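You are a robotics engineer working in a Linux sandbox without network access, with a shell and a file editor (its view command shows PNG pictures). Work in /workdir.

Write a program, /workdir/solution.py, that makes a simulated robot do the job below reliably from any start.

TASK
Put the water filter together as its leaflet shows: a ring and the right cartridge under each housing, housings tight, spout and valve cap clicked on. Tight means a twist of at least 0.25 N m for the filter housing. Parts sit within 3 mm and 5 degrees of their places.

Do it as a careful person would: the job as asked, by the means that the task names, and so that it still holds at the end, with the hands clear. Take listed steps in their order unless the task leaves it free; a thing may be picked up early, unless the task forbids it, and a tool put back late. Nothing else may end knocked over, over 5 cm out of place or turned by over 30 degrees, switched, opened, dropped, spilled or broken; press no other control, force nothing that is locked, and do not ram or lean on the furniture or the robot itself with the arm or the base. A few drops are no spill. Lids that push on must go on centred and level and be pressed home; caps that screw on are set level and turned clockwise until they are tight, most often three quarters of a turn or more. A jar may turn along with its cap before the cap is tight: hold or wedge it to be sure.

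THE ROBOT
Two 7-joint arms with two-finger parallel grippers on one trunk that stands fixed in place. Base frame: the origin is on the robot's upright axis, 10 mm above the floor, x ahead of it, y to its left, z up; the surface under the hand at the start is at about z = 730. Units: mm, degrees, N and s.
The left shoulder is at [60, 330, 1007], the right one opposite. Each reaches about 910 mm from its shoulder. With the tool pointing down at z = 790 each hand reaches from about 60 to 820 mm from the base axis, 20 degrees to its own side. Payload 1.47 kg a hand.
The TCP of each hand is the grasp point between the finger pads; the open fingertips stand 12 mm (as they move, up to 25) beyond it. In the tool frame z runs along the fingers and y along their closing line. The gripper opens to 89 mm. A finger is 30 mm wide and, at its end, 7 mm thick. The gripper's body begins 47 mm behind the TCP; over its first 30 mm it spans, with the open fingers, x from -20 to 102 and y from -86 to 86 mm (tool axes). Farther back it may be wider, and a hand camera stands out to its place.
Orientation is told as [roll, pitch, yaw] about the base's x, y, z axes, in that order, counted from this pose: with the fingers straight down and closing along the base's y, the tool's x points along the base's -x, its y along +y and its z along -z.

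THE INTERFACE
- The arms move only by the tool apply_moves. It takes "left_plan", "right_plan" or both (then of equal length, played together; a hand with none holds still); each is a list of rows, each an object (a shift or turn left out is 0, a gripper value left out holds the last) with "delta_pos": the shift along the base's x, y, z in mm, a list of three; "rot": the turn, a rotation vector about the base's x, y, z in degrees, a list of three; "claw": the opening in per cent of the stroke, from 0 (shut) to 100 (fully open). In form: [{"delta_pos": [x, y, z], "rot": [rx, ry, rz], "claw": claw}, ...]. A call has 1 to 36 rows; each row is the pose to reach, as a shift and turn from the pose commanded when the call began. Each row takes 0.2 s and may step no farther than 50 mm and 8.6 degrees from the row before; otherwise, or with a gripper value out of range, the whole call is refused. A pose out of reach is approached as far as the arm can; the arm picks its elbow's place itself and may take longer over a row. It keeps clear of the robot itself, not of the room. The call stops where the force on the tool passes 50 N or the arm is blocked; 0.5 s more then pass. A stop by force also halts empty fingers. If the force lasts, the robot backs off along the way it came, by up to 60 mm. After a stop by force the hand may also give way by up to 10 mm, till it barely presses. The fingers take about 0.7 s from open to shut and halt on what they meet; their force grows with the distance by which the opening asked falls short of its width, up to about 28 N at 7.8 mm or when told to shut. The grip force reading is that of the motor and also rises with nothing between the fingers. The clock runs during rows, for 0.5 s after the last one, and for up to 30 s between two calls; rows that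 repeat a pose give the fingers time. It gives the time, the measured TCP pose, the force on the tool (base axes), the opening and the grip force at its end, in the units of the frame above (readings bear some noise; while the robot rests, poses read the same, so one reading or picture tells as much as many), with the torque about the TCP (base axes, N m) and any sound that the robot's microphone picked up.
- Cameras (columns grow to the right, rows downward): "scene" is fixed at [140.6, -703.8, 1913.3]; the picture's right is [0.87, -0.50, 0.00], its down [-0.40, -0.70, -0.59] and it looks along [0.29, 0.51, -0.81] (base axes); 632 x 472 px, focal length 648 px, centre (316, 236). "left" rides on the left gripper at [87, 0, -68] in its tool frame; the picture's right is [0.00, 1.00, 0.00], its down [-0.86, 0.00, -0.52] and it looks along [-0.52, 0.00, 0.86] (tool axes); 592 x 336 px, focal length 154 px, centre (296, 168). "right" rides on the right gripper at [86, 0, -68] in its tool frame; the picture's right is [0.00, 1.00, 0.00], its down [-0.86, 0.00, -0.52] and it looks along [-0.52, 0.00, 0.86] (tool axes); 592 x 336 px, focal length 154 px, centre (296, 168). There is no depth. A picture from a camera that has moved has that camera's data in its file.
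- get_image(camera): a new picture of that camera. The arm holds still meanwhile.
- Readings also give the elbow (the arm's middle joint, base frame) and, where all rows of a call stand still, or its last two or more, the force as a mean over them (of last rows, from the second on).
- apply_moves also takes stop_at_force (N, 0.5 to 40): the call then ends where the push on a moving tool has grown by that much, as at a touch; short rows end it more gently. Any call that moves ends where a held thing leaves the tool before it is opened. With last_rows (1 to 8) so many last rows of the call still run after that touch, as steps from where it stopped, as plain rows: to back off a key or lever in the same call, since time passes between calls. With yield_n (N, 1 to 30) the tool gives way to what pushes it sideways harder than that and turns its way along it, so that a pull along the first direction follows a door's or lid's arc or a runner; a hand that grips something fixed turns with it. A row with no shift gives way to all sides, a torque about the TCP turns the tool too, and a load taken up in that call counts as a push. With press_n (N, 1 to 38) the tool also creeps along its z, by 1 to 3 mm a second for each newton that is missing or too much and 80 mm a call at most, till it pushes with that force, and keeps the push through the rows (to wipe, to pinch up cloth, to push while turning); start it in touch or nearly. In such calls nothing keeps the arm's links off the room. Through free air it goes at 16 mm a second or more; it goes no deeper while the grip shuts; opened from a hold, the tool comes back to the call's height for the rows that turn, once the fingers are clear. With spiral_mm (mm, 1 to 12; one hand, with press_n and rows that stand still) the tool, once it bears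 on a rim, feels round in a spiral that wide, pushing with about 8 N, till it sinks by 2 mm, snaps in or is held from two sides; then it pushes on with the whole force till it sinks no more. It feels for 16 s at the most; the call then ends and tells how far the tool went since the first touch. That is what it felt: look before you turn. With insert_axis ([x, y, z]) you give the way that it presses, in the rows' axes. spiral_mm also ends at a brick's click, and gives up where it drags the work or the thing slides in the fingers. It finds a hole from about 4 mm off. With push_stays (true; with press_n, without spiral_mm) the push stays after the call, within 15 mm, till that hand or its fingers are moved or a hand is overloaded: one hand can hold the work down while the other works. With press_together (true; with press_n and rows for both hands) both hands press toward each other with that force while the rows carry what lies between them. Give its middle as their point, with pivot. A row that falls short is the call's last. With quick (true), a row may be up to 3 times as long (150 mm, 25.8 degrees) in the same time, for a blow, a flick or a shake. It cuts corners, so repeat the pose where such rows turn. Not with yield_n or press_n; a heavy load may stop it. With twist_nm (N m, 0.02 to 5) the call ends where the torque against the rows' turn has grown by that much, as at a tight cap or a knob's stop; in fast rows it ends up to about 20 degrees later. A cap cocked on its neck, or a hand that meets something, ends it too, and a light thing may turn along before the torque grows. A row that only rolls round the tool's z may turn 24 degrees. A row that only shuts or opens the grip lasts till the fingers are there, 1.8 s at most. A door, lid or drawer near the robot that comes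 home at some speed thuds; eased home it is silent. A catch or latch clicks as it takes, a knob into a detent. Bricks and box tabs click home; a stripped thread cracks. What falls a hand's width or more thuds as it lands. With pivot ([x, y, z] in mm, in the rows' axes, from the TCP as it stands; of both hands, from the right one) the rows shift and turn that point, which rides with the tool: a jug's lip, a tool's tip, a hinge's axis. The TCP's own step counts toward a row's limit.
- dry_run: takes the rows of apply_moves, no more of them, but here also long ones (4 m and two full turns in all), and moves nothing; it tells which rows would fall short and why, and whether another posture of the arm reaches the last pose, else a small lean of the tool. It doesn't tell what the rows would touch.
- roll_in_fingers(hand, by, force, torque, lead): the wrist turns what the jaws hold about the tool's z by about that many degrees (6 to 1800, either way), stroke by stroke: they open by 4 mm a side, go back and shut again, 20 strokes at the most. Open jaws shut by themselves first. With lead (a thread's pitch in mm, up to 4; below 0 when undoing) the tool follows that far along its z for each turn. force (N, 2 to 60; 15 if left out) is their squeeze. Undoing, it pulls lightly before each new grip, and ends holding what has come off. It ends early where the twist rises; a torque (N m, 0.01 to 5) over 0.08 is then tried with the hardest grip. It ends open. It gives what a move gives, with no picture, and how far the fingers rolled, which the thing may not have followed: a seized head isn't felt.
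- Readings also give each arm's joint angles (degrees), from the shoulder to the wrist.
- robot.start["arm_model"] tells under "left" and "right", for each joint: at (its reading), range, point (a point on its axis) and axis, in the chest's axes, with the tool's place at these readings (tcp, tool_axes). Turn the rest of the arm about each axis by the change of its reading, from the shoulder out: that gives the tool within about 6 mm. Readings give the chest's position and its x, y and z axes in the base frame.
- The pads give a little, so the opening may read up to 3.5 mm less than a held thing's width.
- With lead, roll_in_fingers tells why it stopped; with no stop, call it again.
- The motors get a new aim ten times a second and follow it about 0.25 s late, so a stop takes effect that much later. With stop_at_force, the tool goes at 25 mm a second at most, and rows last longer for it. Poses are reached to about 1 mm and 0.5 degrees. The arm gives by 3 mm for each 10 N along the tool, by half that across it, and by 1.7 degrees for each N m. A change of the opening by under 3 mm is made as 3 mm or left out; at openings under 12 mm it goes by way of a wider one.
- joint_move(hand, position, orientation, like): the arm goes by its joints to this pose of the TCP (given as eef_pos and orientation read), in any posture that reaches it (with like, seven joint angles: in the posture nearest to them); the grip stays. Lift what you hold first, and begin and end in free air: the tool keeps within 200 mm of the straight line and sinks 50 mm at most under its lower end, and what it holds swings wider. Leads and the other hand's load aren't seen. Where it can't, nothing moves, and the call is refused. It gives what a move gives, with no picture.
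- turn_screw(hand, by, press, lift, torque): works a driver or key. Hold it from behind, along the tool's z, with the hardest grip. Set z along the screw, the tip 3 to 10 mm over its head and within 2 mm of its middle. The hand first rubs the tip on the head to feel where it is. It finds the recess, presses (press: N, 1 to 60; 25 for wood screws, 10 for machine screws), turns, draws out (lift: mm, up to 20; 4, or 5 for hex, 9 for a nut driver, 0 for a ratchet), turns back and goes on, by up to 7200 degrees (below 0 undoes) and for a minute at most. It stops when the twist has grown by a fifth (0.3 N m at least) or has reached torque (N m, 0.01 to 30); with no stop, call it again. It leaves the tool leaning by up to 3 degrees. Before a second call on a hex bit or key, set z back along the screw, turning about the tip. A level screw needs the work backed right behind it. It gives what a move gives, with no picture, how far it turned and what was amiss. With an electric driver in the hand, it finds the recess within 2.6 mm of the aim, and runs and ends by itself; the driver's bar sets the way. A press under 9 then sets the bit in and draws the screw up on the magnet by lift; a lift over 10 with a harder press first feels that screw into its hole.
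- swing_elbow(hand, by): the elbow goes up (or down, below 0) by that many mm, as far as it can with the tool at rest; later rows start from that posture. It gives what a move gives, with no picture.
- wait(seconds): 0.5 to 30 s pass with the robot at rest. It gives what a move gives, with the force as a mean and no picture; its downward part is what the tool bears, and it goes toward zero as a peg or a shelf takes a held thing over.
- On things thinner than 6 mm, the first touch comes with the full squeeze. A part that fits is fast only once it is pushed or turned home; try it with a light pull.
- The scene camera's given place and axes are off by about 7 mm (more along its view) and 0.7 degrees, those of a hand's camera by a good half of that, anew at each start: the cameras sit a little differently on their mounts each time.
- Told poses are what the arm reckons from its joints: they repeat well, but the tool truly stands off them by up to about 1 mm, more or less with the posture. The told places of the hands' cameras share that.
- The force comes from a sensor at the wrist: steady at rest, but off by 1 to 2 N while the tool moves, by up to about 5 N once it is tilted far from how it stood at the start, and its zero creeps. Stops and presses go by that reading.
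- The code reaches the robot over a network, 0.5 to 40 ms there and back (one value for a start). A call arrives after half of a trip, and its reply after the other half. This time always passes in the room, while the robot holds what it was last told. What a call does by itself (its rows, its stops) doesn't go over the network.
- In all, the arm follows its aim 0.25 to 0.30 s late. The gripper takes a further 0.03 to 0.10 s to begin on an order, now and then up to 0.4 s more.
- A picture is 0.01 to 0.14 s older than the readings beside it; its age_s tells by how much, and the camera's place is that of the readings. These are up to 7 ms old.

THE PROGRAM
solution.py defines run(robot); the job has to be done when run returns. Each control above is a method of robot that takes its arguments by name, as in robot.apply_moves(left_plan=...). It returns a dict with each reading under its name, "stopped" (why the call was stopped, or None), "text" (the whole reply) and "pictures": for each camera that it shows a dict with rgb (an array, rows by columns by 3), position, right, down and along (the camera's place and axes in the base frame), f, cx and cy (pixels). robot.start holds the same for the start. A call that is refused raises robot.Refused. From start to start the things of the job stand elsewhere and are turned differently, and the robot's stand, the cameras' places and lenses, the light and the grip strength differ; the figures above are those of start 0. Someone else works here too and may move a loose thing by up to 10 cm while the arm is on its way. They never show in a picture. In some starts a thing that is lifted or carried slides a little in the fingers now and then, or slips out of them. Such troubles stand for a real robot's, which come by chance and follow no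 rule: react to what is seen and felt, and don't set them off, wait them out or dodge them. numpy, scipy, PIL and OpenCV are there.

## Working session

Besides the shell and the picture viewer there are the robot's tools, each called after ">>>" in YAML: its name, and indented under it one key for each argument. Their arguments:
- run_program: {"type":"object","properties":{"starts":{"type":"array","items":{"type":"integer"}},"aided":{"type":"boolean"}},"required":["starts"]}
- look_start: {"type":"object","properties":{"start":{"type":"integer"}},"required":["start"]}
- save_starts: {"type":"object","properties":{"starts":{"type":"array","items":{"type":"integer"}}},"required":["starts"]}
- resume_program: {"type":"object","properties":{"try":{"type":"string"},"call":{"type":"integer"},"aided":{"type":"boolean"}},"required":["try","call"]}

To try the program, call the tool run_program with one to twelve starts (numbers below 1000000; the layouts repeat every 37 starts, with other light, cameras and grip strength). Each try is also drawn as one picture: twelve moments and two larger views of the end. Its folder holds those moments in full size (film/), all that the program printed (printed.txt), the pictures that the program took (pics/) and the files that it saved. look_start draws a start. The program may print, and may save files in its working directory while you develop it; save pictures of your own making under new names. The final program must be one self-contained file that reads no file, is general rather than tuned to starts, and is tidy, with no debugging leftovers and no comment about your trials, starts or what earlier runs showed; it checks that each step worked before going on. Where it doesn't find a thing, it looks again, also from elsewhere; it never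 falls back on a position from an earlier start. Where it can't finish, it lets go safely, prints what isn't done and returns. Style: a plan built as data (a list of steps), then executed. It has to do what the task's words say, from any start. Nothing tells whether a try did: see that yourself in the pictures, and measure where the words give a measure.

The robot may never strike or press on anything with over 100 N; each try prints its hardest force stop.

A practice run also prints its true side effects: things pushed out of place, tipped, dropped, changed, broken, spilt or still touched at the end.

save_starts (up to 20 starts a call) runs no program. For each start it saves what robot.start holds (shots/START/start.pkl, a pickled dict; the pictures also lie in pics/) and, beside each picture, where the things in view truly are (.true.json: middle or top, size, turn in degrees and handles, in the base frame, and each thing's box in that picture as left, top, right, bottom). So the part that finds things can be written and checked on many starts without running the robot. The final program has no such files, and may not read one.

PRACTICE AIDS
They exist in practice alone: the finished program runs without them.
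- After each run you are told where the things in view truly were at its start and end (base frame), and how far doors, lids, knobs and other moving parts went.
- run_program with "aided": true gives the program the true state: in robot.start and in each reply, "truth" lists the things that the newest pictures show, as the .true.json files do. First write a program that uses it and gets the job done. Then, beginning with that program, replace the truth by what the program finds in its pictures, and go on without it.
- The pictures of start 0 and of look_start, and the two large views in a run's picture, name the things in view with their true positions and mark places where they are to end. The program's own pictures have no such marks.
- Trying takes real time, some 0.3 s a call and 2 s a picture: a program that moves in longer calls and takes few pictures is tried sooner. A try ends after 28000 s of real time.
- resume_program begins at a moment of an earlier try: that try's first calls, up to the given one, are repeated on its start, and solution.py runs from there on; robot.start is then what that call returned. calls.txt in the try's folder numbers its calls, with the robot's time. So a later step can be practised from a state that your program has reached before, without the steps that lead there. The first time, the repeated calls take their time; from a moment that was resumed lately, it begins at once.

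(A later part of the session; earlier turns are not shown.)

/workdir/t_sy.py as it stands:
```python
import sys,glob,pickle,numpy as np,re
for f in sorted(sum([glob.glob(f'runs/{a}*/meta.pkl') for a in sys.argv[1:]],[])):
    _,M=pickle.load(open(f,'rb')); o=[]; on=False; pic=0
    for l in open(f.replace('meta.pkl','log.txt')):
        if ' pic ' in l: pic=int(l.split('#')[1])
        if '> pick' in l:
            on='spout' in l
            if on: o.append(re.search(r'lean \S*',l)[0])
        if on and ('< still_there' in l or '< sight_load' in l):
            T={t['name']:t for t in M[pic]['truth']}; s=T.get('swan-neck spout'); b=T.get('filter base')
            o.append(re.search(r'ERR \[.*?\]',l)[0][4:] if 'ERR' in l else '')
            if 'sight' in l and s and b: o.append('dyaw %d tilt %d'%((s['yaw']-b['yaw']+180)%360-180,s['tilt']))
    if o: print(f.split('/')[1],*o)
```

```bash
cd /workdir && cat src/60_plan.py
```

```text
# ---------------------------------------------------------------- choosing grips and paths

LEANS = (0, 10, 20, 30, 42, 55, 60, -15, -30, -42, -55)
MAX_LEAN = 66
RING_GRIPS = {0: (23.4, 21.5), 28: (25.8, 23.0)}    # lean: the TCP's distance from the ring's axis, and its height
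CAP_GRIPS = {0: 18.5, 4: 22.0, 8: 26.0}             # rank: how far the cap's middle is beyond the TCP
BEND_HOLDS = [(7.0, 0.0, 135.0), (22.0, 0.0, 147.0)]    # for a spout whose stem is out of reach
STROKE = 24.0                                       # how far a part rolls across the fingertips

Carry = namedtuple("Carry", "ease arm pick place goal")
Stroke = namedtuple("Stroke", "ease arm start shift")


def first(results):
    return next(filter(None, results), None)


def box_distance(boxes, points):
    beyond = np.maximum(boxes[..., 0] - points[:, None], points[:, None] - boxes[..., 1])
    return np.sqrt((np.maximum(beyond, 0) ** 2).sum(-1).min(initial=1e4))


def segment_distance(start, end, points):
    line = end - start
    share = np.clip((points - start) @ line / (line @ line), 0, 1)
    return np.linalg.norm(points - start - share[:, None] * line, axis=1).min(initial=1e3)


def tip_depth(lean, gap):
    """How far the lowest corner of the fingertips is under the TCP."""
    return tip_length(gap) * np.cos(np.radians(lean)) + 15 * abs(np.sin(np.radians(lean)))


def turns_for(kind, frame):
    """The turns of the hand at which its closing line is square to a part's axis; a ring is taken at any."""
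    if kind is RING or abs(frame.axis[2]) > 0.997:
        return np.arange(0, 360, 15.0)
    return bearing(frame.axis) + np.array([0, 180])


def holding(held, goal, turn):
    """The tool pose that brings a held part's foot and axis to a goal."""
    slant = np.arctan2(held.axis[0], -held.axis[2]) - np.arctan2(goal.axis @ toward(turn), goal.axis[2])
    pose = Pose(np.zeros(3), turn, float(wrap(np.degrees(slant))))
    return pose.shifted(goal.at - pose.frame.out(held.at))


def facing(held, goal):
    """The turn of the hand at which a held part has an upright goal's yaw."""
    return goal.yaw - holding(held, goal, 0.0).frame.carrying(held).yaw


def between_pads(kind, held, gap):
    """How a part sits in the tool frame once the pads have shut on it."""
    if kind is RING:
        return held.shifted([0, np.sign(held.at[1]) * (RING.radius - gap / 2) - held.at[1], 0])
    return held.nudged([0, -held.at[1], 0, *np.degrees(np.cross(held.axis, unit(held.axis * [1, 0, 1])))])


def swung(held, ahead, aside):
    """How a part sits in the tool frame if it has swung so that its foot is off by that much."""
    return held.nudged([*(ahead * np.cross(held.axis, [0, 1, 0]) + [0, aside, 0]), 0, 0.5 * ahead, 0])


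def likely_misses(kind, held):
    """The (ahead, aside) offsets to try for a part that has met the rim of its seat, the likeliest first."""
    if kind is not SPOUT:
        return [(0, 0), (2.5, 0), (-2.5, 0), (0, 2), (0, -2), (5, 0), (-5, 0), (8, 0), (-8, 0)]
    sag = -held.axes[:, 0] @ np.cross(held.axis, [0, 1, 0])     # the arch's weight swings the foot this way
    aheads = sorted(np.arange(-20, 21, 2.5), key=lambda ahead: abs(ahead) - 0.45 * sag * ahead)[:12]
    return [(ahead, 0) for ahead in aheads] + list(product(aheads[:4], (2.5, -2.5)))


def way_out(kind, frame, pose):
    """The shift from a grip that brings the fingertips clear of the part: up, or from a spout's arch backward."""
    rise = frame.out(kind.surface)[:, 2].max() + 22 + tip_depth(pose.lean, kind.opening) - pose.at[2]
    back = -pose.frame.axis
    return back * min(rise / back[2], 110.0) if kind is SPOUT else rise * UP


class Site:
    """What the hand has to keep clear of round a place while it handles a part."""

    def __init__(self, bench, centre, part=None, radius=330):
        self.bench = bench
        self.things, self.clutter = (points[flat_distance(points, centre) < radius]
                                     for points in (bench.obstacles(part), bench.clutter))
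        self.all = np.concatenate([self.things, self.clutter])
        self.tall = self.all[self.all[:, 2] > bench.top + 85]

    def ease(self, arm, pose, gap, *shifts):
        """A mark for a pose that is entered or left by these shifts; None where it is not possible."""
        if abs(pose.lean) > MAX_LEAN or arm.slack(pose) < 0:
            return None
        tool, boxes = pose.frame, hand_boxes(gap)
        corners = tool.out(box_corners(boxes))
        height = (corners[..., 2] - self.bench.floor(corners)).min(1)
        if height[:2].min() < -2 or height[6:].min() < 8:
            return None
        slack = min(arm.slack(pose.shifted(shift)) for shift in (0, *shifts))
        things, clutter = (box_distance(boxes, tool.into(points)) for points in (self.things, self.clutter))
        posture = arm.posture(pose)
        forearm = segment_distance(posture.wrist, posture.elbow, self.tall)
        if slack < 0 or things < 1 or clutter < 6 or forearm < 80:
            return None
        return (2 * ramp(slack, 0, 30) + 4 * np.sqrt(ramp(things, 1, 12)) + 2 * ramp(clutter, 6, 50)
                - 6 * ramp(forearm, 150, 100) - abs(pose.lean) * (0.02 if pose.lean > 0 else 0.035)
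                - abs(posture.roll) / 400 - 0.4 * arm.parked - 2 * arm.misgivings(pose))

    def passes(self, pose, gap, load):
        """Whether the hand and the (kind, held) load in it, which may slide, are well clear of everything."""
        tool, points = pose.frame, self.all[flat_distance(self.all, pose.at) < 300]
        for slide in (0, load[0].height / 6) if load else ():
            kind, frame = load[0], tool.carrying(load[1]).shifted(-slide * UP)
            near = frame.into(points[flat_distance(points, frame.at) < 150])
            if kind.distance(near).min(initial=99) < 14 or frame.out(kind.surface)[:, 2].min() < self.bench.top + 30:
                return False
        return box_distance(hand_boxes(gap), tool.into(points)) > 14


def grips(bench, part):
    """Tool poses that take a part, each with a key that is the same for the same hold and begins with its rank."""
    kind, frame = part.kind, part.frame

    def pose(at, turn, lean, room):
        return Pose(at, turn, lean).at_height(max(at[2], bench.floor(at) + room + tip_depth(lean, kind.width)))

    for turn in turns_for(kind, frame):
        if kind is RING:
            for (lean, (offset, height)), side in product(RING_GRIPS.items(), (90, -90)):
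                outward = toward(turn + side)
                spoke = unit(outward - frame.axis * (frame.axis @ outward))
                at = part.middle + (RING_WALL + (offset - RING_WALL) * (spoke @ outward)) * spoke
                at = at + (height - 8 * part.is_toppled) * UP
                yield (lean / 14, lean, side, round(15 * spoke[2])), pose(at, turn, lean, -1.5)
            continue
        if kind is CAP:
            for (rank, beyond), lean in product(CAP_GRIPS.items(), LEANS):
                at = part.middle - beyond * Pose(part.middle, turn, lean).frame.axis
                yield (rank, lean, turn * (abs(frame.axis[2]) < 0.997)), pose(at, turn, lean, 1.5)
            continue
        holds, ranks = [UP * hold for hold in kind.holds], range(len(kind.holds))
        if kind is SPOUT and frame.tilt < 4:
            holds, ranks = (holds + BEND_HOLDS, (0, 2, 4, 12, 14)) if turn % 180 == 0 else (holds, (8, 8, 8))
            turn += frame.yaw
        for (rank, hold), lean in product(zip(ranks, holds), LEANS):
            key = (rank, lean, hold[2], turn * (kind is SPOUT or frame.tilt > 4))
            yield key, pose(frame.out(hold), turn, lean, np.clip(kind.radius - 12, 1.2, 6))


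def fits_in_hand(part, pose):
    """Whether nothing but the pads would touch a part that is taken at this pose."""
    kind, own = part.kind, pose.frame.into(part.frame.out(part.kind.surface))
    if kind is SPOUT:
        aside = own[abs(own[:, 1]) > 4]
        return box_distance(hand_boxes(kind.opening), own) > 9 and box_distance(hand_boxes(kind.width), aside) > 7
    return kind is RING or box_distance(hand_boxes(kind.opening), own) > 4


def best_picks(bench, arms, part):
    """For each arm and way of holding a part, the easiest grip as (ease, arm, pose); easiest first."""
    kind, site, best = part.kind, Site(bench, part.middle, part), {}
    for arm, (key, pose) in product(arms, grips(bench, part)):
        ease = site.ease(arm, pose, kind.opening, way_out(kind, part.frame, pose))
        if ease is not None and ease - 0.4 * key[0] > best.get((arm, key), (-99,))[0] and fits_in_hand(part, pose):
            best[arm, key] = (ease - 0.4 * key[0], arm, pose)
    return sorted(best.values(), key=lambda pick: -pick[0])


def best_place(site, arm, kind, held, goal, rise):
    """The easiest (ease, pose) that puts a held part at a goal, or None; a seat is entered squarely from a rise."""
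    turns, marks = turns_for(kind, goal), []
    if kind is SPOUT and goal.tilt < 4:
        turns = [facing(held, goal)]
    for turn in turns:
        pose = holding(held, goal, turn)
        frame = pose.frame.carrying(held)
        if abs(pose.lean) > MAX_LEAN or (rise and frame.seen_from(goal).tilt > 8):
            continue
        ease = site.ease(arm, pose, kind.width + 8, rise * UP, way_out(kind, frame, pose))
        if ease is not None and frame.out(kind.surface)[:, 2].min() > site.bench.top - 8:
            marks.append((ease, pose))
    return max(marks, key=lambda mark: mark[0], default=None)


def best_carry(bench, picks, part, goal, rise=0.0):
    """The easiest way to bring a part to a goal in one grip, or None."""
    site, best = Site(bench, goal.at, part), None
    for ease, arm, pick in picks:
        if best and ease + 8 <= best.ease:
            break
        place = best_place(site, arm, part.kind, part.frame.seen_from(pick.frame), goal, rise)
        if place and (not best or ease + place[0] > best.ease):
            best = Carry(ease + place[0], arm, pick, place[1], goal)
    return best


def spout_beds(bench, part, near):
    """Frames from which a spout that is let go comes to lie on bare bench; the flattest and nearest first."""
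    clearings = bench.clearings_near(near, part)
    for tilt, spot, heading in product((90, 60, 45), clearings, range(0, 360, 30)):
        foot, head = spot - 75 * toward(heading), spot + 75 * toward(heading)
        if max(flat_distance(clearings, end).min() for end in (foot, head)) < 35:
            yield Frame(foot + SPOUT.radius * UP, rotation(UP * heading) @ rotation([0, tilt, 0]))


def spout_carry(bench, picks, part, goal, rise):
    """The carry into the socket, turned as near to the goal as can be, or else one to where both hands reach."""
    for turn in sorted(range(-180, 180, 20), key=abs):
        turned = goal.nudged([0, 0, 0, 0, 0, turn]) if turn else goal
        carry = bench.room(turned.out(SPOUT.surface), part).min() > 14 and best_carry(bench, picks, part, turned, rise)
        if carry:
            return carry
    return first(best_carry(bench, picks, part, bed) for bed in spout_beds(bench, part, goal.at * [1, 0, 1]))


def may_twist(spout, carry):
    """Whether a spout may arrive turned amiss: it was lying down, or is carried off by its round stem alone."""
    by_stem = abs(spout.frame.axes[:, 0] @ carry.pick.frame.axes[:, 1]) > 0.1
    return spout.frame.tilt > 10 or (by_stem and flat_distance(spout.frame.at, carry.goal.at) > 10)


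def headroom(part):
    """How far over the bench to aim with a part that is set down, for the fingertips or a ring's edge come first."""
    return {CAP: 4, RING: 6 + RING_WALL * np.sin(np.radians(part.frame.tilt))}.get(part.kind, 0)


def next_carry(bench, arms, part, goal, rise):
    """The carry to the goal, or else one to a place from which the part can go on."""
    kind, picks = part.kind, best_picks(bench, arms, part)
    if kind is SPOUT or not picks:
        return picks and spout_carry(bench, picks, part, goal, rise)
    direct = best_carry(bench, picks, part, goal, rise)
    if direct and not part.is_toppled:
        return direct
    clearings = bench.clearings_near(0.6 * part.middle + 0.4 * goal.at, part) + headroom(part) * UP
    better = []
    for tilt in (0, 90, 180):
        options, ways = [], [way for way in resting(kind) if abs(way.tilt - tilt) < 1]
        for spot, way in product(clearings[::7 if better else 1], ways):
            rested = Part(kind, way.shifted(spot), [])
            carry = best_carry(bench, picks, part, rested.frame)
            if not carry:
                continue
            again, goals = best_picks(bench, arms, rested), [(way.shifted(spot), 0) for way in better]
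            onward = first(best_carry(bench, again, rested, *to) for to in goals or [(goal, rise)])
            if onward:
                options.append(carry._replace(ease=carry.ease + 0.5 * onward.ease - 12))
            if len(options) == 4:
                break
        if options or direct:
            return max(options, key=lambda carry: carry.ease, default=direct)
        better = ways
    return None


def strokes(bench, part, rolls):
    """The (heading, start, shift) of strokes with the shut fingertips that roll a part, or else slide it."""
    kind, frame = part.kind, part.frame
    lying = abs(frame.axis[2]) < 0.7
    reach = (kind.width if lying else kind.height) / 2 + tip_length(0)
    ways = product(bench.base.yaw + np.arange(0, 360, 45), range(0, 360, 90), (0, 11, -11))
    if rolls:
        ways = product(bearing(frame.axis) + np.array([90, -90]), (0, 180), [0]) if lying and not kind.thin else []
    for (heading, turn, offset), lean in product(ways, (0, 15, -15, 30, -30)):
        way = STROKE * toward(heading)
        touch = {SPOUT: 100 * UP, RING: kind.surface[np.argmax(frame.out(kind.surface) @ way)]}.get(kind, kind.middle)
        pose = Pose(frame.out(touch), heading + turn, lean)
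        across, _, along = pose.frame.axes.T
        rolled = STROKE * across * np.sign(across @ way) * rolls
        yield heading, pose.shifted(offset * across - rolled / 2 - reach * along), way + rolled


def best_stroke(bench, arms, part):
    """The stroke over a part's top that brings it farthest into the open, or None."""
    site, own = Site(bench, part.middle, part), part.frame.out(part.kind.surface)
    others = site.all[site.all[:, 2] > own[:, 2].min() + 3]

    @cache
    def gain(heading):
        way = STROKE * toward(heading)
        freed = best_picks(bench.without([part]), arms, Part(part.kind, part.frame.shifted(way), []))
        return flat_distance(own[:, None] + way, others).min(initial=20) / 4 + 6 * bool(freed)

    for rolls in (True, False):
        options = []
        for (heading, start, shift), arm in product(strokes(bench, part, rolls), arms):
            eases = [site.ease(arm, end, 0, 30 * UP) for end in (start, start.shifted(shift))]
            if None not in eases:
                options.append(Stroke(gain(heading) + sum(eases) / 2, arm, start, shift))
        if options:
            return max(options, key=lambda stroke: stroke.ease)
    return None


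def make_room(bench, arms, wanted):
    """A carry that takes away a loose neighbour which hems a part in, and that neighbour."""
    def order(part):
        return not best_picks(bench.without([part]), arms, wanted), flat_distance(part.middle, wanted.middle)

    neighbours = [part for part in bench.parts if not (part is wanted or part.seated or part.kind.thin)
                  and flat_distance(part.middle, wanted.middle) < 160]
    if not best_picks(bench.without(neighbours), arms, wanted) and best_stroke(bench, arms, wanted):
        return None
    for part in sorted(neighbours, key=order):
        picks = best_picks(bench, arms, part)
        spots = [spot for spot in bench.clearings_near(bench.base.at, part) if flat_distance(spot, wanted.middle) > 170]
        for way in sorted(resting(part.kind), key=lambda way: way.tilt):
            carries = [best_carry(bench, picks, part, way.shifted(spot)) for spot in spots[::3]]
            if any(carries):
                return max(filter(None, carries), key=lambda carry: carry.ease), part
    return None


def path_to(bench, arm, goal, gap, part=None, load=None):
    """Poses up from where the hand is and across to over a goal, as low as is safe."""
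    start = arm.pose
    turn, lean, length = arm.turn_between(start, goal), goal.lean - start.lean, flat_distance(start.at, goal.at)
    shares = np.linspace(0, 1, 2 + int(max(length / 34, np.hypot(turn, lean) / 7)))
    site = Site(bench, (start.at + goal.at) / 2, part, length / 2 + 300)
    z = max(start.at[2], goal.at[2])
    if len(shares) > 4:     # the forearm, too, has to pass over everything
        z = max(z, bench.top + 250 - TOOL_LENGTH * min(-pose.frame.axis[2] for pose in (start, goal)))
    while True:
        path = [arm.eased(Pose(start.at + s * (goal.at - start.at), start.turn + s * turn,
                               start.lean + s * lean).at_height(z)) for s in shares]
        if z > bench.top + 320 or all(site.passes(pose, gap, load) for pose in path):
            return path
        z += 15
```

```bash
cd /workdir && sed -n 1,300p src/70_job.py
```

```text
# ---------------------------------------------------------------- the job

# Heights over the bench of a part's foot: over its seat, where it meets it, where it comes to rest, and when fastened.
Depths = namedtuple("Depths", "hover entry rest home")
DEPTHS = {RING: Depths(70, 50, 50, 32), HOUSING: Depths(156, 124, 42.3, 36), CAP: Depths(68, 46, 36.5, 35.5),
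          SPOUT: Depths(88, 50, 35, 33), **dict.fromkeys(CARTRIDGES, Depths(88, 56, 32, 32))}

Step = namedtuple("Step", "title kind place finish")
PLAN = [
    Step("ring on collar 1", RING, COLLARS[0], "centre"),
    Step("ring on collar 2", RING, COLLARS[1], "centre"),
    Step("ring on collar 3", RING, COLLARS[2], "centre"),
    Step("cotton cartridge on spigot 1", COTTON, COLLARS[0], None),
    Step("carbon cartridge on spigot 2", CARBON, COLLARS[1], None),
    Step("ceramic cartridge on spigot 3", CERAMIC, COLLARS[2], None),
    Step("housing 1 screwed tight", HOUSING, COLLARS[0], "screw"),
    Step("housing 2 screwed tight", HOUSING, COLLARS[1], "screw"),
    Step("housing 3 screwed tight", HOUSING, COLLARS[2], "screw"),
    Step("valve cap clicked on", CAP, VALVE, "click"),
    Step("spout clicked on", SPOUT, SOCKET, "click"),
]
ATTEMPTS = 14
LOOKOUTS = (0, 60, -40, 30, -80)    # how far ahead the hands stand for one look at the whole bench after another
TIGHT = 0.42


class Job:
    def __init__(self, robot):
        self.link, self.bench = Link(robot), Bench()
        self.arms = [Arm(self.link, "left"), Arm(self.link, "right")]
        self.arm = None                 # the arm that is away from its parking place
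        self.part = self.held = None    # the part in its fingers, and that part's frame in the tool's
        self.placed = {}                # step: the part that is on its seat
        self.strays = {}                # kind: the part of it that was lost last

    # ---- getting about

    def begin(self):
        for arm in self.arms:
            pose = arm.pose
            arm.move(Pose(np.array([min(pose.at[0], 450), pose.at[1], 1080]), pose.turn, pose.lean))
            arm.untangle()
            arm.parked, self.arm = True, None

    def use(self, arm):
        if self.arm is not arm:
            self.park()
        self.arm, arm.parked = arm, False

    def park(self):
        if self.arm:
            self.travel(self.arm.park_pose(), FULL_GAP)
            self.arm.untangle()
            self.arm.parked, self.arm = True, None

    def travel(self, goal, gap=None):
        arm, path = self.arm, [self.arm.pose.at_height(max(self.arm.pose.at[2], goal.at[2]))]
        if self.bench.clutter is not None:
            load = self.part and (self.part.kind, self.held)
            path = path_to(self.bench, arm, goal, max(gap or 0, arm.gap), self.part, load)
        if abs(goal.lean) < 35:
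            arm.move(*path, goal, gap=gap)
            arm.raise_elbow(50)
        else:   # the forearm comes low, so the elbow goes up first
            arm.move(*path, gap=gap)
            arm.raise_elbow(15)
            arm.move(goal)

    # ---- looking

    def overview(self, ahead):
        """Views of the whole bench from high up."""
        views = []
        for arm in sorted(self.arms, key=lambda arm: arm is not self.arm):
            self.use(arm)
            for pose in (Pose(np.array([470 + ahead, 130 * arm.side, 1040]), -10 * arm.side, LOOK_DOWN),
                         Pose(np.array([520 + ahead, 400 * arm.side, 1040]), 0, LOOK_DOWN), arm.park_pose()):
                self.travel(pose, FULL_GAP)
                views.append(arm.picture())
        return views

    def survey(self, ahead):
        """Find the base and the boards, calibrate both cameras on them, and find the parts."""
        bench, close = self.bench, []
        self.begin()
        views = self.overview(ahead)
        bench.find_slabs(views)
        for arm in reversed(self.arms):
            self.use(arm)
            away = bench.base.out(BASE.middle) - arm.shoulder
            at = arm.shoulder + toward(bearing(away)) * min(np.hypot(*away[:2]) - 40, 540)
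            for turn, lean in ((-90, 0), (-30, -15), (30, 15), (90, 0)):
                self.travel(arm.eased(Pose(at, bearing(away) + turn, lean).at_height(bench.top + 205)))
                close.append(arm.picture())
        (bench.base, *bench.boards), error = calibrate(self.arms, views + close, bench.slabs())
        if error > 0.6:
            raise Trouble("the pictures do not agree on the base and the boards")
        bench.top = bench.base.at[2]
        bench.orient_slabs(views + close)
        bench.take_stock(views)
        self.strays[SPOUT] = Part(SPOUT, bench.boards[0].carrying(Frame.upright((*HOLDER, BOARD.height))), [])

    def look_again(self, ahead, kind):
        """Find everything anew; a part of that kind which is still missing is sought where it was lost."""
        bench, views = self.bench, self.overview(ahead)
        bench.follow_slabs(views)
        bench.take_stock(views)
        if bench.lacks(kind) and kind in self.strays:
            bench.parts.append(self.strays[kind])
            self.find_again(self.strays[kind])

    def look_at(self, point, turn):
        """A view of a point from close above, with the camera on that side if the arm allows."""
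        site, options = Site(self.bench, point), []
        for arm, off, lean, back, rise in product(self.arms, range(-90, 91, 30), (0, 20), (0, 50, 100, 180),
                                                  (85, 130, 190)):
            pose = Pose(point + rise * UP + back * toward(bearing(arm.shoulder - point)), turn + off, lean)
            options.append((abs(off) + lean + back + rise + 150 * arm.parked, arm, pose))
        for _, arm, pose in sorted(options, key=lambda option: option[0]):
            if arm.slack(pose) > 8 and not arm.misgivings(pose) and site.passes(pose, FULL_GAP, None):
                self.use(arm)
                self.travel(pose, FULL_GAP)
                return arm.picture()
        raise Lost("there is no place to look from")

    def look_round(self, point):
        heading = bearing(point - self.arm.shoulder)
        nearer = 50 if wrap(self.arm.pose.turn - heading) > 0 else -50
        return [self.look_at(point, heading + turn) for turn in (nearer, -nearer)]

    def forget(self, part):
        self.bench.parts.remove(part)
        self.strays[part.kind] = part

    def find_again(self, part):
        """Look for a part round where it was last known; it is forgotten if it is not there."""
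        bench, kind = self.bench, part.kind
        views = self.look_round(np.array([*part.middle[:2], bench.top + (120 if kind is SPOUT else 55)]))
        bench.follow_boards(views)
        spots = bench.spots[flat_distance(bench.spots, part.middle) < 150]
        frame = next(bench.sightings(kind, views, spots, 3, part), None)
        if frame is None:
            self.forget(part)
            raise Trouble(f"the {kind.name} is not where it was")
        part.frame, part.views = frame, views

    def still_there(self, part, view):
        """Whether a close view shows a part where it is believed to be; if so it sharpens that belief."""
        kind, before = part.kind, part.frame
        shift, least = (0.5, 0.15) if kind is SPOUT else (4, kind.least_score)
        turns = range(-40, 41, 2) if kind is SPOUT and before.tilt < 10 else [0]
        self.bench.follow_boards([view])
        frame, score = climb(kind, [before.nudged([0, 0, 0, 0, 0, turn]) for turn in turns], [view],
                             [shift, shift, 0, 0, 0, shift])
        turned = len(turns) > 1 and abs(wrap(frame.yaw - before.yaw)) > 4
        if score < least or turned or flat_distance(frame.out(kind.middle), part.middle) > 5:
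            return False
        part.views = part.views + [view, view]
        part.frame = self.bench.settle(kind, before, part.views)
        return True

    # ---- carrying

    def in_fingers(self, kind):
        return 1.5 < self.arm.gap < 12 if kind is RING else abs(self.arm.gap - kind.width) < 5

    def check_grip(self):
        if not self.in_fingers(self.part.kind):
            raise Trouble(f"the {self.part.kind.name} has slipped out")

    def pick(self, part, carry):
        arm, kind, before = carry.arm, part.kind, part.frame
        out = way_out(kind, before, carry.pick)
        self.use(arm)
        self.travel(carry.pick.shifted(out), kind.opening + 25 * kind.thin)
        if not self.still_there(part, arm.picture()) and not part.confirmed:
            self.find_again(part)
            part.confirmed = flat_distance(part.frame.at, before.at) < 4
            raise Trouble(f"the {kind.name} has moved")
        part.confirmed = False
        if part.frame.axis @ before.axis < 0.9:
            raise Trouble(f"the {kind.name} lies another way than it seemed")
        hold = before.into(carry.pick.at)
        if kind is not SPOUT:
            hold = UP * np.clip(hold[2], 0, kind.height)
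        grip = carry.pick.shifted(part.frame.out(hold) - before.out(hold))
        arm.move(grip.shifted(out - 14 * unit(out)), gap=kind.opening)
        mishap = None
        if arm.feel_to(grip, 3.0 if kind is RING else 4.0, 1.5 if kind is RING else 5.0):
            mishap = arm.pose.at[2] > grip.at[2] + 3.5 and "met something over"
            arm.jog(0.5 * UP)
        if not mishap:
            arm.set_gap(0)
            mishap = not self.in_fingers(kind) and "missed"
        if mishap:
            arm.set_gap(kind.opening)
            arm.move(grip.shifted(out))
            self.find_again(part)
            arm.balked.append(grip)
            raise Trouble(f"the fingers {mishap} the {kind.name}")
        self.part, self.held = part, between_pads(kind, part.frame.seen_from(arm.frame), arm.gap)
        stuck = arm.feel_to(arm.pose.shifted(28 * UP), 7.0)
        self.check_grip()
        if stuck:
            arm.relax()
            self.release()
            raise Lost(f"the {kind.name} is stuck")

    def sight_load(self):
        """Take a picture, and find in it how the held part now sits in the fingers."""
        self.check_grip()
        part, view = self.part, self.arm.picture()
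        part.frame = view.tool.carrying(self.held)
        if part.kind is not SPOUT:
            part.frame = sight_in_hand(part.kind, part.frame, view)
            self.held = part.frame.seen_from(view.tool)
        return view

    def has_room(self, place):
        return Site(self.bench, place.at, self.part).ease(self.arm, place, self.part.kind.width + 8) is not None

    def release(self, frame=None):
        """Let go of the held part, which then has that frame, and draw the hand back."""
        arm, part = self.arm, self.part
        part.frame, part.views = frame or arm.frame.carrying(self.held), []
        self.part = self.held = None
        arm.set_gap(14 if part.kind is RING else arm.gap + 9)
        arm.move(arm.pose.shifted(way_out(part.kind, part.frame, arm.pose)), step=15.0)

    def set_down(self, place, goal):
        """Put the held part on the bench and see how it has come to rest."""
        part = self.part
        self.travel(place.shifted(40 * UP))
        self.sight_load()
        level = holding(self.held, goal, place.turn)
        if self.has_room(level):
            place = level
        self.arm.move(place.shifted(30 * UP))
        self.arm.feel_to(place.shifted(-12 * UP), 3.0, 2.5)
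        self.release()
        self.find_again(part)

    def draw_out(self, part, stroke):
        """Roll or slide a part that the fingers cannot get round, and see where it ends."""
        arm, start, before = stroke.arm, stroke.start, part.middle
        self.use(arm)
        self.travel(arm.eased(start.shifted(50 * UP)), 60)
        if self.still_there(part, arm.picture()):
            start = start.shifted(part.middle - before)
            arm.move(start.shifted(15 * UP), gap=0)
            if arm.feel_to(start.shifted(-6 * UP), 2.0, 2.0):
                arm.play(arm.rows_to([arm.pose.shifted(stroke.shift)], 3.0, 4.0), press_n=4, stop_at_force=8)
            arm.jog(30 * UP)
        self.find_again(part)
        if flat_distance(part.middle, before) < 5:
            arm.balked.append(start)

    # ---- seating

    def seat(self, step, height):
        return self.bench.base.carrying(Frame.upright((*step.place, height)))

    def over_seat(self, step, turn, height):
        return holding(self.held, self.seat(step, height), turn)

    def foot_height(self):
        return self.arm.frame.out(self.held.at)[2] - self.bench.top

    def sink(self, step):
        """Feel straight down, giving way to the side; tells whether the held part gets to its seat."""
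        arm, rest = self.arm, DEPTHS[step.kind].rest
        while True:
            left = self.foot_height() - rest
            arm.feel_to(arm.pose.shifted(-(left + 2) * UP), 4.0, 5.0 if left > 30 else 3.0)
            met = self.foot_height()
            for _ in range(4):
                self.check_grip()
                if self.foot_height() < rest + 3 or arm.bear_down(8):
                    break
            arm.relax()
            if not rest + 3 < self.foot_height() < met - 2:
                return self.foot_height() <= rest + 3

    def is_socketed(self):
        """Whether the held part's foot, raised off whatever it stands on, resists a shift to either side."""
        arm, side, pushes = self.arm, self.arm.frame.axes[:, 1], []
        for shift in (2.5 * UP, 4 * side, -8 * side, 4 * side, -2 * UP):
            arm.jog(shift)
            pushes.append(arm.push @ side)
        return pushes[2] - pushes[1] > 2 and pushes[2] > 0 > pushes[1]

    def lower(self, step, turn):
        """Bring the held part from close over its seat down onto it; tells whether it gets there."""
        arm, entry = self.arm, DEPTHS[step.kind].entry
        for height in (entry + 9, entry + 5):
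            if arm.feel_to(self.over_seat(step, turn, height), 4.0):
                break
        if step.kind is RING:
            arm.feel_to(self.over_seat(step, turn, entry - 5), 3.0, 1.5)
            seated = self.foot_height() < entry + 4
```

```bash
cd /workdir && sed -n 301,600p src/70_job.py; cat dev/log.py dev/wrap.py; cat ev.sh lg.sh
```

```text
        else:
            seated = self.sink(step) and (step.kind is not SPOUT or self.is_socketed())
        if not seated:
            arm.jog(max(entry + 9 - self.foot_height(), 5) * UP)
        self.check_grip()
        return seated

    def gauge(self, step, turn):
        """Find how far the held part has slid in the fingers, by standing it on the rim of its seat."""
        arm, depths, aside = self.arm, DEPTHS[step.kind], 11 * toward(turn + 90)
        arm.move(self.over_seat(step, turn, depths.hover).shifted(aside))
        if arm.feel_to(self.over_seat(step, turn, depths.entry - 6).shifted(aside), 3.0, 3.0):
            slide = self.foot_height() - depths.entry
            if abs(slide) > 2:
                self.held = arm.frame.carrying(self.held).shifted(-slide * UP).seen_from(arm.frame)
        arm.jog((depths.entry + 12 - self.foot_height()) * UP)

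    def aim(self, step, turn):
        """Bring the held part over its seat, and look at both."""
        self.travel(self.over_seat(step, turn, DEPTHS[step.kind].hover))
        self.bench.follow_base([self.sight_load()])
        place = self.over_seat(step, turn, DEPTHS[step.kind].rest)
        if abs(place.lean - self.arm.pose.lean) > 8 and not self.has_room(place):
            raise Trouble(f"the {step.kind.name} has swung in the fingers")

    def insert(self, step, turn):
        """Lower the held part onto its seat; if it meets the rim, it is tried a little to each side."""
        self.aim(step, turn)
        if self.lower(step, turn):
            return
        self.aim(step, turn)
        if step.kind not in (RING, CAP):
            self.gauge(step, turn)
        held = self.held
        for miss in likely_misses(step.kind, held):
            self.held = swung(held, *miss)
            if self.lower(step, turn):
                return
        self.held = held
        raise Lost(f"the {step.kind.name} does not go onto its seat")

    def mark(self, step, part, seated):
        part.seated = seated
        if seated:
            part.frame, self.placed[step] = self.seat(step, DEPTHS[step.kind].home), part
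        else:
            del self.placed[step]

    def choose(self, parts, goal, rise):
        """The easiest (carry, part) that brings one of the parts nearer to the goal, or None."""
        options = []
        for part in sorted(parts, key=lambda part: part.frame.tilt):
            if part.is_toppled and options:
                break
            frames = [part.frame]
            if part.is_toppled and part.kind in CARTRIDGES:     # either end will do for its foot
                frames.append(flipped(part.kind, part.frame))
            for frame in frames:
                carry = next_carry(self.bench.without([part]), self.arms, Part(part.kind, frame, []), goal, rise)
                if carry:
                    options.append((carry, part, frame))
        if not options:
            return first(make_room(self.bench, self.arms, part) for part in parts)
        carry, part, frame = max(options, key=lambda option: option[0].ease)
        part.frame = frame
        return carry, part

    def bring(self, step):
        """Carry a part one stage toward its seat; one that lies on the seat already comes first."""
        bench, kind, depths = self.bench, step.kind, DEPTHS[step.kind]
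        goal = self.seat(step, depths.rest)
        parts = [part for part in bench.loose(kind) if flat_distance(part.middle, goal.at) < 58] or bench.loose(kind)
        for part in parts:
            if kind is RING and flat_distance(part.middle, goal.at) < 19:
                return self.mark(step, part, True)
        choice = self.choose(parts, goal, depths.hover - depths.rest)
        if not choice:
            for part in parts:
                stroke = best_stroke(bench, self.arms, part)
                if stroke:
                    return self.draw_out(part, stroke)
            raise Lost(f"no {kind.name} can be taken")
        carry, part = choice
        interim = carry.goal is not goal or (kind is SPOUT and may_twist(part, carry))
        self.pick(part, carry)
        if flat_distance(carry.goal.at, goal.at) > 1:
            return self.set_down(carry.place, carry.goal)
        self.link.heard = ""
        self.insert(step, facing(self.held, carry.goal) if kind is SPOUT else carry.place.turn)
        if interim:
            self.release(Frame(self.seat(step, depths.rest).at, carry.goal.axes))
            return self.find_again(part)
        if step.finish == "click":
            self.push_home(5 if kind is CAP else 40)
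        self.mark(step, part, True)
        return self.release(part.frame)

    # ---- finishing a seated part

    def approach(self, part, poses, gap):
        """Bring a hand over the easiest of some poses at a seated part; gives that pose."""
        site = Site(self.bench, part.middle, part)
        marks = [(site.ease(arm, pose, gap, 30 * UP), arm, pose) for arm in self.arms for pose in poses]
        marks = [mark for mark in marks if mark[0] is not None]
        if not marks:
            raise Trouble(f"neither hand reaches the {part.kind.name}")
        _, arm, pose = max(marks, key=lambda mark: mark[0])
        self.use(arm)
        self.travel(arm.eased(pose.shifted(way_out(part.kind, part.frame, pose) + 10 * UP)), max(gap, 40))
        before = part.frame.at
        self.bench.follow_base([arm.picture()], part)
        return pose.shifted(part.frame.at - before)

    def centre(self, step, part):
        """See that a ring has dropped round its collar, and push it across if it has caught on the rim."""
        for tries_left in range(3, -1, -1):
            part.views = self.look_round(part.frame.at)
            views = list(part.views)
            self.bench.follow_base(views, part)
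            home = part.frame
            seeds = [home.nudged([*aside[:2], up, *np.cross(UP, unit(aside)) * slant])
                     for aside in grid(np.arange(-18, 19, 6), np.arange(-18, 19, 6), 0).reshape(-1, 3)
                     for up, slant in ((0, 0), (9, 18), (15, 0))]
            frame, score = climb(RING, seeds, views, [3] * 3 + [6] * 3)
            frame, _ = refine(RING.shapes, frame, views, frame, [5] * 3 + [15] * 3)
            off = flat_distance(frame.at, home.at)
            if score > 0.25 and off < 4 and frame.at[2] < home.at[2] + 4.5 and frame.tilt < 9:
                return
            if score < 0.25 or off > 21 or not tries_left:
                break
            self.push_ring(part, bearing(frame.at - home.at), off)
        self.mark(step, part, False)
        self.find_again(part)
        raise Trouble("the ring has not dropped round its collar")

    def push_ring(self, part, side, off):
        at = part.frame.at + (RING.radius + 7) * toward(side)
        pose = self.approach(part, [Pose(at + (tip_depth(lean, 0) + 1.2) * UP, side + turn, lean)
                                    for turn in (90, -90) for lean in (0, 25, -20)], 0)
        start = pose.shifted((off + 5) * toward(side))
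        self.arm.move(start.shifted(25 * UP), gap=0)
        if self.arm.feel_to(start, 3.0, 2.5):
            self.arm.jog(0.7 * UP)
        self.arm.feel_to(pose.at_height(self.arm.pose.at[2]), 4.0, 2.5)
        self.arm.jog(30 * UP + 3 * toward(side))

    def touch_top(self, part):
        """Set the shut fingers on a seated part; gives how far it stands over its final height."""
        turns, crown = ((-20, 0, 20, 160, 180, 200), 34) if part.kind is SPOUT else (range(0, 360, 15), 0)
        poses = [Pose(np.zeros(3), part.frame.yaw + turn, lean) for turn in turns for lean in range(0, 49, 12)]
        top = part.frame.out([crown, 0, part.kind.height])
        poses = [p.shifted(top + 3 * UP - p.frame.out([-13.0 * (p.lean > 0), 0, tip_length(0)])) for p in poses]
        pose = self.approach(part, poses, 0)
        self.arm.move(pose.shifted(16 * UP), gap=0)
        self.arm.feel_to(pose.shifted(-8 * UP), 4.0, 2.0)
        return self.arm.pose.at[2] - pose.at[2] + 3

    def push_home(self, travel, give=1.0):
        """Push straight down, a little at a time, till the click is heard."""
        arm, start = self.arm, self.arm.pose
        for _ in range(40):
            if "snap" in self.link.heard or start.at[2] - arm.pose.at[2] > travel or arm.bear_down(41, give):
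                break
        arm.relax()

    def roll(self, part, by):
        """Turn a seated housing; tells how far the fingers rolled and whether it came tight."""
        at = part.frame.out(88 * UP)
        pose = self.approach(part, [Pose(at, turn, 0.0) for turn in range(0, 360, 15)], HOUSING.opening)
        arm = self.arm
        arm.move(pose.shifted(45 * UP), gap=HOUSING.opening)
        if arm.feel_to(pose, 5.0):
            raise Trouble("the fingers met the housing's top")
        reply = self.link.call("roll_in_fingers", hand=arm.name, by=by, force=40,
                               torque=TIGHT if by > 0 else 2 * TIGHT, lead=3 if by > 0 else -3)
        if arm.gap < HOUSING.width + 5:
            arm.set_gap(HOUSING.opening)
        arm.move(arm.pose.at_height(at[2] + 55), step=15.0)
        return reply["fingers rolled"], "rose to the torque" in reply["text"]

    def screw(self, step, part):
        """Screw a housing tight; one that comes tight early and still stands high is undone again."""
        rolled, tight = self.roll(part, 1080)
        if not tight:
            raise Trouble("the housing is not tight yet")
        if rolled < 540 and self.touch_top(part) > 3:
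            self.arm.jog(20 * UP)
            self.roll(part, -rolled - 180)
            raise Trouble("the housing had caught askew")
        self.arm.jog(10 * UP)

    def click(self, step, part):
        """See that a part has clicked; one that has not is pressed on with the fingertips."""
        if "snap" not in self.link.heard:
            self.touch_top(part)
            self.push_home(7, give=0.0)
            self.arm.jog(30 * UP)
        if "snap" not in self.link.heard:
            self.mark(step, part, False)
            raise Trouble(f"the {part.kind.name} has not clicked")

    # ---- running the plan

    def recover(self, upset):
        """Get the hand up and put down whatever it still holds."""
        arm, part = self.arm, self.part
        if part and not self.in_fingers(part.kind):
            part.frame = Frame.upright([*arm.frame.out(self.held.at)[:2], self.bench.top])
            self.forget(part)
            self.part = self.held = None
        if arm:
            arm.jog(40 * (UP if self.part else -arm.frame.axis))
            if isinstance(upset, Balked):
                arm.untangle()
            arm.idle = arm.read("force")
        if self.part:
            self.put_aside()

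    def put_aside(self):
        bench, arm, part = self.bench, self.arm, self.part
        ways = sorted(resting(part.kind), key=lambda way: way.tilt)
        spots = bench.clearings_near(arm.pose.at, part) + headroom(part) * UP
        goals = (way.shifted(spot) for way, spot in product(ways, spots))
        for goal in spout_beds(bench, part, arm.pose.at) if part.kind is SPOUT else goals:
            place = best_place(Site(bench, goal.at, part), arm, part.kind, self.held, goal, 0)
            if place and place[0] > 4:
                return self.set_down(place[1], goal)
        arm.feel_to(arm.pose.at_height(bench.top), 3.0)
        return self.release()

    def do(self, step):
        """Work at a step till it is done; tells whether it is."""
        bench, upset, lookouts = self.bench, None, list(LOOKOUTS)
        for _ in range(ATTEMPTS):
            try:
                if upset:
                    self.recover(upset)
                if bench.clutter is None or isinstance(upset, Lost) or (lookouts and bench.lacks(step.kind)):
                    if not lookouts:
                        return False
                    if bench.clutter is None:
                        self.survey(lookouts.pop(0))
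                    else:
                        self.look_again(lookouts.pop(0), step.kind)
                upset = None
                if step not in self.placed:
                    self.bring(step)
                if step in self.placed:
                    if step.finish:
                        getattr(self, step.finish)(step, self.placed[step])
                    return True
            except Trouble as trouble:
                print(f"{step.title}: {trouble}")
                upset = trouble
        self.recover(upset)
        return False


def run(robot):
    job, steps = Job(robot), list(PLAN)
    try:
        while steps and job.do(steps[0]):
            print("done:", steps.pop(0).title)
        job.park()
    except Trouble as trouble:
        print("stopped:", trouble)
    if steps:
        print("not done:", "; ".join(step.title for step in steps))

# ---- development logging
import pickle, time
class Spy:
    def __init__(s, robot):
        s.r=robot; s.start=robot.start; s.Refused=robot.Refused; s.meta=[]; s.n=0; s.f=open('log.txt','w'); s.truth={}; s.last=dict(robot.start)
    def __getattr__(s, name):
        def f(**kw):
            s.n+=1
            try: r=getattr(s.r,name)(**kw)
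            except s.Refused as e:
                s.f.write('%d %s REFUSED %s\n'%(s.n,name,e)); raise
            s.last.update(r)
            h=kw.get('hand') or kw.get('camera') or ('left' if 'left_plan' in kw else 'right')
            if name=='get_image':
                s.meta.append(dict(n=s.n,cam=h,tag=TAG[0],truth=r.get('truth'),read={k:v for k,v in s.last.items() if k.startswith(('left','right'))},pic={k:v for k,v in r['pictures'][h].items() if k!='rgb'}))
                pickle.dump((dict((k,v) for k,v in s.start.items() if k!='pictures'),s.meta),open('meta.pkl','wb'))
                s.f.write('%d pic %s #%d\n'%(s.n,h,len(s.meta)-1))
                if r.get('truth'): s.truth=r['truth']
            elif name=='dry_run': s.f.write('%d dry %s\n'%(s.n,r['text'][:400]))
            else:
                o={k:v for k,v in kw.items() if 'plan' not in k and k not in('hand','position','orientation','like')}
                ex=[l[:150] for l in r['text'].split('\n') if not l.startswith(('left_','right_','chest','time_s')) and 'joints allow' not in l]
                s.f.write('%d t%.0f %s %s %d %s -> %s %s F%s Tz%s g%s/%s q%s %s\n'%(s.n,r['time_s'],name[:5],h[0],len(kw.get(h+'_plan',[])),o or '',r[h+'_eef_pos'],r[h+'_orientation'],r[h+'_force'],r[h+'_wrist_torque'][2],r[h+'_finger_gap'],r[h+'_grasp_force'],[round(q) for q in r[h+'_joint angles']],ex or ''))
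            s.f.flush()
            return r
        return f
TAG=['']
NAMES={RING:'sealing ring',COTTON:'cotton cartridge',CARBON:'carbon cartridge',CERAMIC:'ceramic cartridge',HOUSING:'filter housing',CAP:'valve cap',SPOUT:'swan-neck spout'}
np.set_printoptions(precision=1,suppress=True,linewidth=200)
SPY=[None]; JOB=[None]
def L(*a): SPY[0].f.write('## '+' '.join(map(str,a))+'\n'); SPY[0].f.flush()
_print=print
def print(*a): L('PRINT',*a); (_print(*a) if a[0]!='done:' else None)
def terr(k,f):
    T=[t for t in SPY[0].truth if t['name']==NAMES[k]]
    if not T: return ''
    c=f.out(k.middle+[36*(k is SPOUT),0,0]); t=min(T,key=lambda t:np.linalg.norm(c-t['centre']))
    return 'ERR %s tilt %.1f/%s'%(c-t['centre'],f.tilt,t['tilt'])
def hook(cls,name,post=None,pre=None):
    o=getattr(cls,name)
    def f(s,*a,**k):
        old=TAG[0]; TAG[0]=name; L('>',name,pre(s,*a) if pre else '')
        try: r=o(s,*a,**k)
        finally: TAG[0]=old
        if post: L('<',name,post(s,r,*a))
        return r
    setattr(cls,name,f)
def dump(b):
    pickle.dump(dict(top=b.top,base=tuple(b.base),boards=[tuple(x) for x in b.boards],parts=[(NAMES[p.kind],tuple(p.frame),p.seated) for p in b.parts],spots=b.spots,clutter=b.clutter,clearings=b.clearings,mounts={a.name:a.mount for a in JOB[0].arms}),open('bench%d.pkl'%SPY[0].n,'wb'))
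    return [(p.kind.name[:4],p.middle.round().tolist(),round(p.frame.tilt)) for p in b.parts if not p.seated]
hook(Bench,'take_stock',lambda s,r,v:dump(s))
hook(Job,'survey',pre=lambda s,a:JOB.__setitem__(0,s))
hook(Job,'pick',lambda s,r,p,c:(s.held.at,s.held.axis*57.3),lambda s,p,c:'%s %s ease %.1f %s lean %.0f/%.0f roll %.0f/%.0f goal %s'%(p.kind.name,p.middle,c.ease,c.arm.name,c.pick.lean,c.place.lean,c.arm.posture(c.pick).roll,c.arm.posture(c.place).roll,c.goal.at))
hook(Job,'still_there',lambda s,r,p,v:(r,'%.2f'%score_of(p.kind,p.frame,[v]),terr(p.kind,p.frame)))
HB=[None]
def sl_post(s,v):
    SPY[0].meta[-1]['held']=(NAMES[s.part.kind],tuple(HB[0])); k=s.part.kind
    return (s.held.at,s.held.axis*57.3,'CHANGED %s'%(s.held.at-HB[0].at) if k is not RING and abs(s.held.at-HB[0].at).max()>.01 else '',terr(k,v.tool.carrying(s.held)))
hook(Job,'sight_load',sl_post,lambda s:HB.__setitem__(0,s.held))
hook(Bench,'follow_base',lambda s,r,v,*a:(s.base.out([34,0,28]),'%.1f'%s.base.yaw,'share %.2f'%refine([BASE],s.base,v,s.base,[.01]*6,(2,))[1],[(t['centre'],t['yaw']) for t in SPY[0].truth if 'base' in t['name']]))
hook(Job,'is_socketed',lambda s,r:r)
hook(Job,'touch_top',lambda s,r,p:r)
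hook(Job,'gauge',lambda s,r,*a:s.held.at,lambda s,*a:s.held.at)
hook(Job,'sink',lambda s,r,*a:(r,'foot %.1f'%s.foot_height()))
hook(Job,'push_ring',pre=lambda s,p,*a:a)
hook(Job,'find_again',lambda s,r,p:(p.middle,'%.2f'%score_of(p.kind,p.frame,p.views),terr(p.kind,p.frame)))
hook(Job,'insert',lambda s,r,*a:'foot %.1f'%s.foot_height())
hook(Job,'draw_out',pre=lambda s,p,k:(p.middle,k.start,k.shift))
for n in('overview','centre','put_aside','screw','click','recover','set_down','push_home'): hook(Job,n)
_run=run
def run(robot):
    SPY[0]=Spy(robot)
    if ONLY is not None: PLAN[:]=[PLAN[i] for i in ONLY]
    if not PLAN:
        j=Job(SPY[0]); j.survey(0); return
    _run(SPY[0])
#!/bin/bash
grep -E "^## (> pick|DROP|> draw_out|PRINT|< find_again|< still|> push_ring|> put_aside|< touch)" runs/$1/log.txt | sed "s/np.float64//g; s/array//g; s/cartridge//; s/## //; s/sealing //; s/valve //g; s/'//g; s/  */ /g; s/still_there/still/; s/find_again/find/; s/PRINT .*: /!! /; s/\([0-9][0-9][0-9]\)\.[0-9]\?/\1/g" | cut -c1-${W:-130}
#!/bin/bash
# lg.sh run pattern nth after
f=/workdir/runs/$1/log.txt; n=$(grep -n "$2" $f | sed -n "${3:-1}p" | cut -d: -f1); sed -n "$((n-${5:-0})),$((n+${4:-14}))p" $f | grep -v '^## > \(still\|follow\)' | sed "s/'//g; s/stop_at_force/sf/; s/, /,/g" | sed "${Q:-s/ q\\[[^]]*\\]//}; s/stopped in row/STOP/; s/the force on the tool changed.*/force/; s/array//g; s/apply //" | cut -c1-${W:-230}
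```

```bash
cd /workdir && ls runs | tail -15; export OMP_NUM_THREADS=1; python t_sy.py 025; W=200 ./ev.sh 025_start49 | tail -12; echo; grep "< follow_base" runs/025_start58/log.txt | sed 's/array//g' | cut -c1-160
```

```text
024_start38
024_start39
024_start40
024_start44
025_start42
025_start43
025_start45
025_start47
025_start49
025_start51
025_start53
025_start55
025_start57
025_start58
025_start63
025_start42 lean 42/42 [-0.2 -1.  -0.5] [ 0.5  0.5 -1.5] dyaw -21 tilt 1 lean 10/11 [1.  0.6 0.6] [0.5 0.8 0.3] dyaw -1 tilt 0
025_start43 lean 0/-1 [-0.8  0.1 -1.1] [ 2.   0.6 -0.9] dyaw -1 tilt 1
025_start45 lean 0/-1 [-1.3  0.  -1. ] [-1.9  1.  -1.7] dyaw 1 tilt 0
025_start47 lean 42/42 [-2.1 -2.1 -1.3] [-0.6  1.8 -1. ] dyaw -41 tilt 0 lean 10/11 [1.  0.2 0.8] [-0.3  1.1  0.6] dyaw -1 tilt 0
025_start49 lean 0/-1 [-1.1 -0.2  1. ] [-1.1  2.3  1.2] dyaw -3 tilt 0
025_start51 lean 0/-1 [-1.2 -1.3 -1.1] [-0.7 -0.6 -0.5] dyaw -1 tilt 0
025_start53 lean 0/-1 [ 3.1 -0.6  0.7] [-0.8 -2.9  0.6] dyaw -1 tilt 1
025_start55 lean 42/42 [-0.5 -1.2 -0.6] [ 0.3  0.7 -1.4] dyaw -1 tilt 1 lean 42/43 [-0.1 -0.3  1. ] [ 0.2 -0.7  1.1] dyaw 1 tilt 0
025_start57 lean 42/42 [ 0.  -0.4 -0.6] [ 0.   0.9 -2.4] dyaw 19 tilt 1 lean 20/21 [ 1.3 -1.   0.6] [ 0.3 -0.9  0.5] dyaw 1 tilt 0
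025_start58 lean -15/-16 [-0.8 -1.2 -1.3] [-0.4  2.5 -1.4] dyaw -2 tilt 1 lean 0/1 [ 0.3  1.7 -0.2] [0.3 1.4 0.3] dyaw -1 tilt 1
025_start63 lean -15/-16 [ 1.6 -1.6  0.4] [-1.3  1.   0.2] dyaw 0 tilt 1
> pick housing [556 210 800] ease 15.0 right lean 20/20 roll -4/80 goal [ 577 -145 786]
< still (True, 0.69, ERR [-2.5 -0.4 1.3] tilt 0.0/0)
!! housing 2 screwed tight
> pick housing [650 207 800] ease 14.7 left lean 10/10 roll -4/-28 goal [603 -64.2 786]
< still (True, 0.84, ERR [-0.6 0.3 1.3] tilt 0.0/0)
!! housing 3 screwed tight
> pick cap [ 463 -381 753] ease 13.7 right lean 0/-0 roll 7/-15 goal [653 7.5 780]
< still (True, 1.00, ERR [-1. -0.1 0.8] tilt 0.0/0)
!! cap clicked on
> pick spout [ 720 -468 830] ease 13.1 right lean 0/-1 roll 13/-143 goal [605 22.6 779]
< still (True, 0.78, ERR [-1.1 -0.2 1. ] tilt 1.5/1)
!! spout clicked on

## < follow_base (([ 481.7, -139.4,  773.6]), '50.5', 'share 1.00', [([481.0, -139.0, 774.0], 51.0)])
## < follow_base (([ 481. , -139.7,  773.6]), '50.6', 'share 0.81', [([481.0, -139.0, 774.0], 51.0)])
## < follow_base (([ 481.1, -139.8,  773.6]), '50.5', 'share 0.96', [([481.0, -139.0, 774.0], 51.0)])
## < follow_base (([ 480.7, -139.5,  773.6]), '50.6', 'share 0.93', [([481.0, -139.0, 774.0], 51.0)])
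## < follow_base (([ 480.8, -139.6,  773.6]), '50.5', 'share 0.98', [([481.0, -139.0, 774.0], 51.0)])
## < follow_base (([ 480.3, -139.3,  773.6]), '50.4', 'share 0.92', [([481.0, -139.0, 774.0], 51.0)])
## < follow_base (([ 481.5, -139. ,  773.6]), '50.4', 'share 1.02', [([481.0, -139.0, 774.0], 51.0)])
## < follow_base (([ 481.6, -138.8,  773.6]), '50.6', 'share 0.98', [([481.0, -139.0, 774.0], 51.0)])
## < follow_base (([ 480.7, -139.1,  773.6]), '50.4', 'share 0.99', [([481.0, -139.0, 774.0], 51.0)])
## < follow_base (([ 481.5, -139. ,  773.6]), '50.5', 'share 1.00', [([481.0, -139.0, 774.0], 51.0)])
## < follow_base (([ 481.2, -139. ,  773.6]), '50.7', 'share 1.02', [([480.0, -139.0, 774.0], 51.0)])
## < follow_base (([ 479.2, -138.9,  773.6]), '49.8', 'share 0.99', [([479.0, -139.0, 774.0], 50.0)])
## < follow_base (([ 479.6, -138.8,  773.6]), '49.8', 'share 1.00', [([479.0, -139.0, 774.0], 50.0)])
## < follow_base (([ 473.6, -138. ,  773.6]), '48.2', 'share 1.00', [([474.0, -138.0, 774.0], 48.0)])
## < follow_base (([ 473.7, -137.9,  773.6]), '48.7', 'share 0.86', [([474.0, -138.0, 774.0], 48.0)])
## < follow_base (([ 474. , -138.5,  773.6]), '47.9', 'share 1.00', [([474.0, -138.0, 774.0], 48.0)])
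## < follow_base (([ 473.2, -139.2,  773.6]), '48.2', 'share 1.03', [([474.0, -138.0, 774.0], 48.0)])
## < follow_base (([ 473.3, -139.6,  773.6]), '48.1', 'share 1.00', [([474.0, -138.0, 774.0], 48.0)])
```

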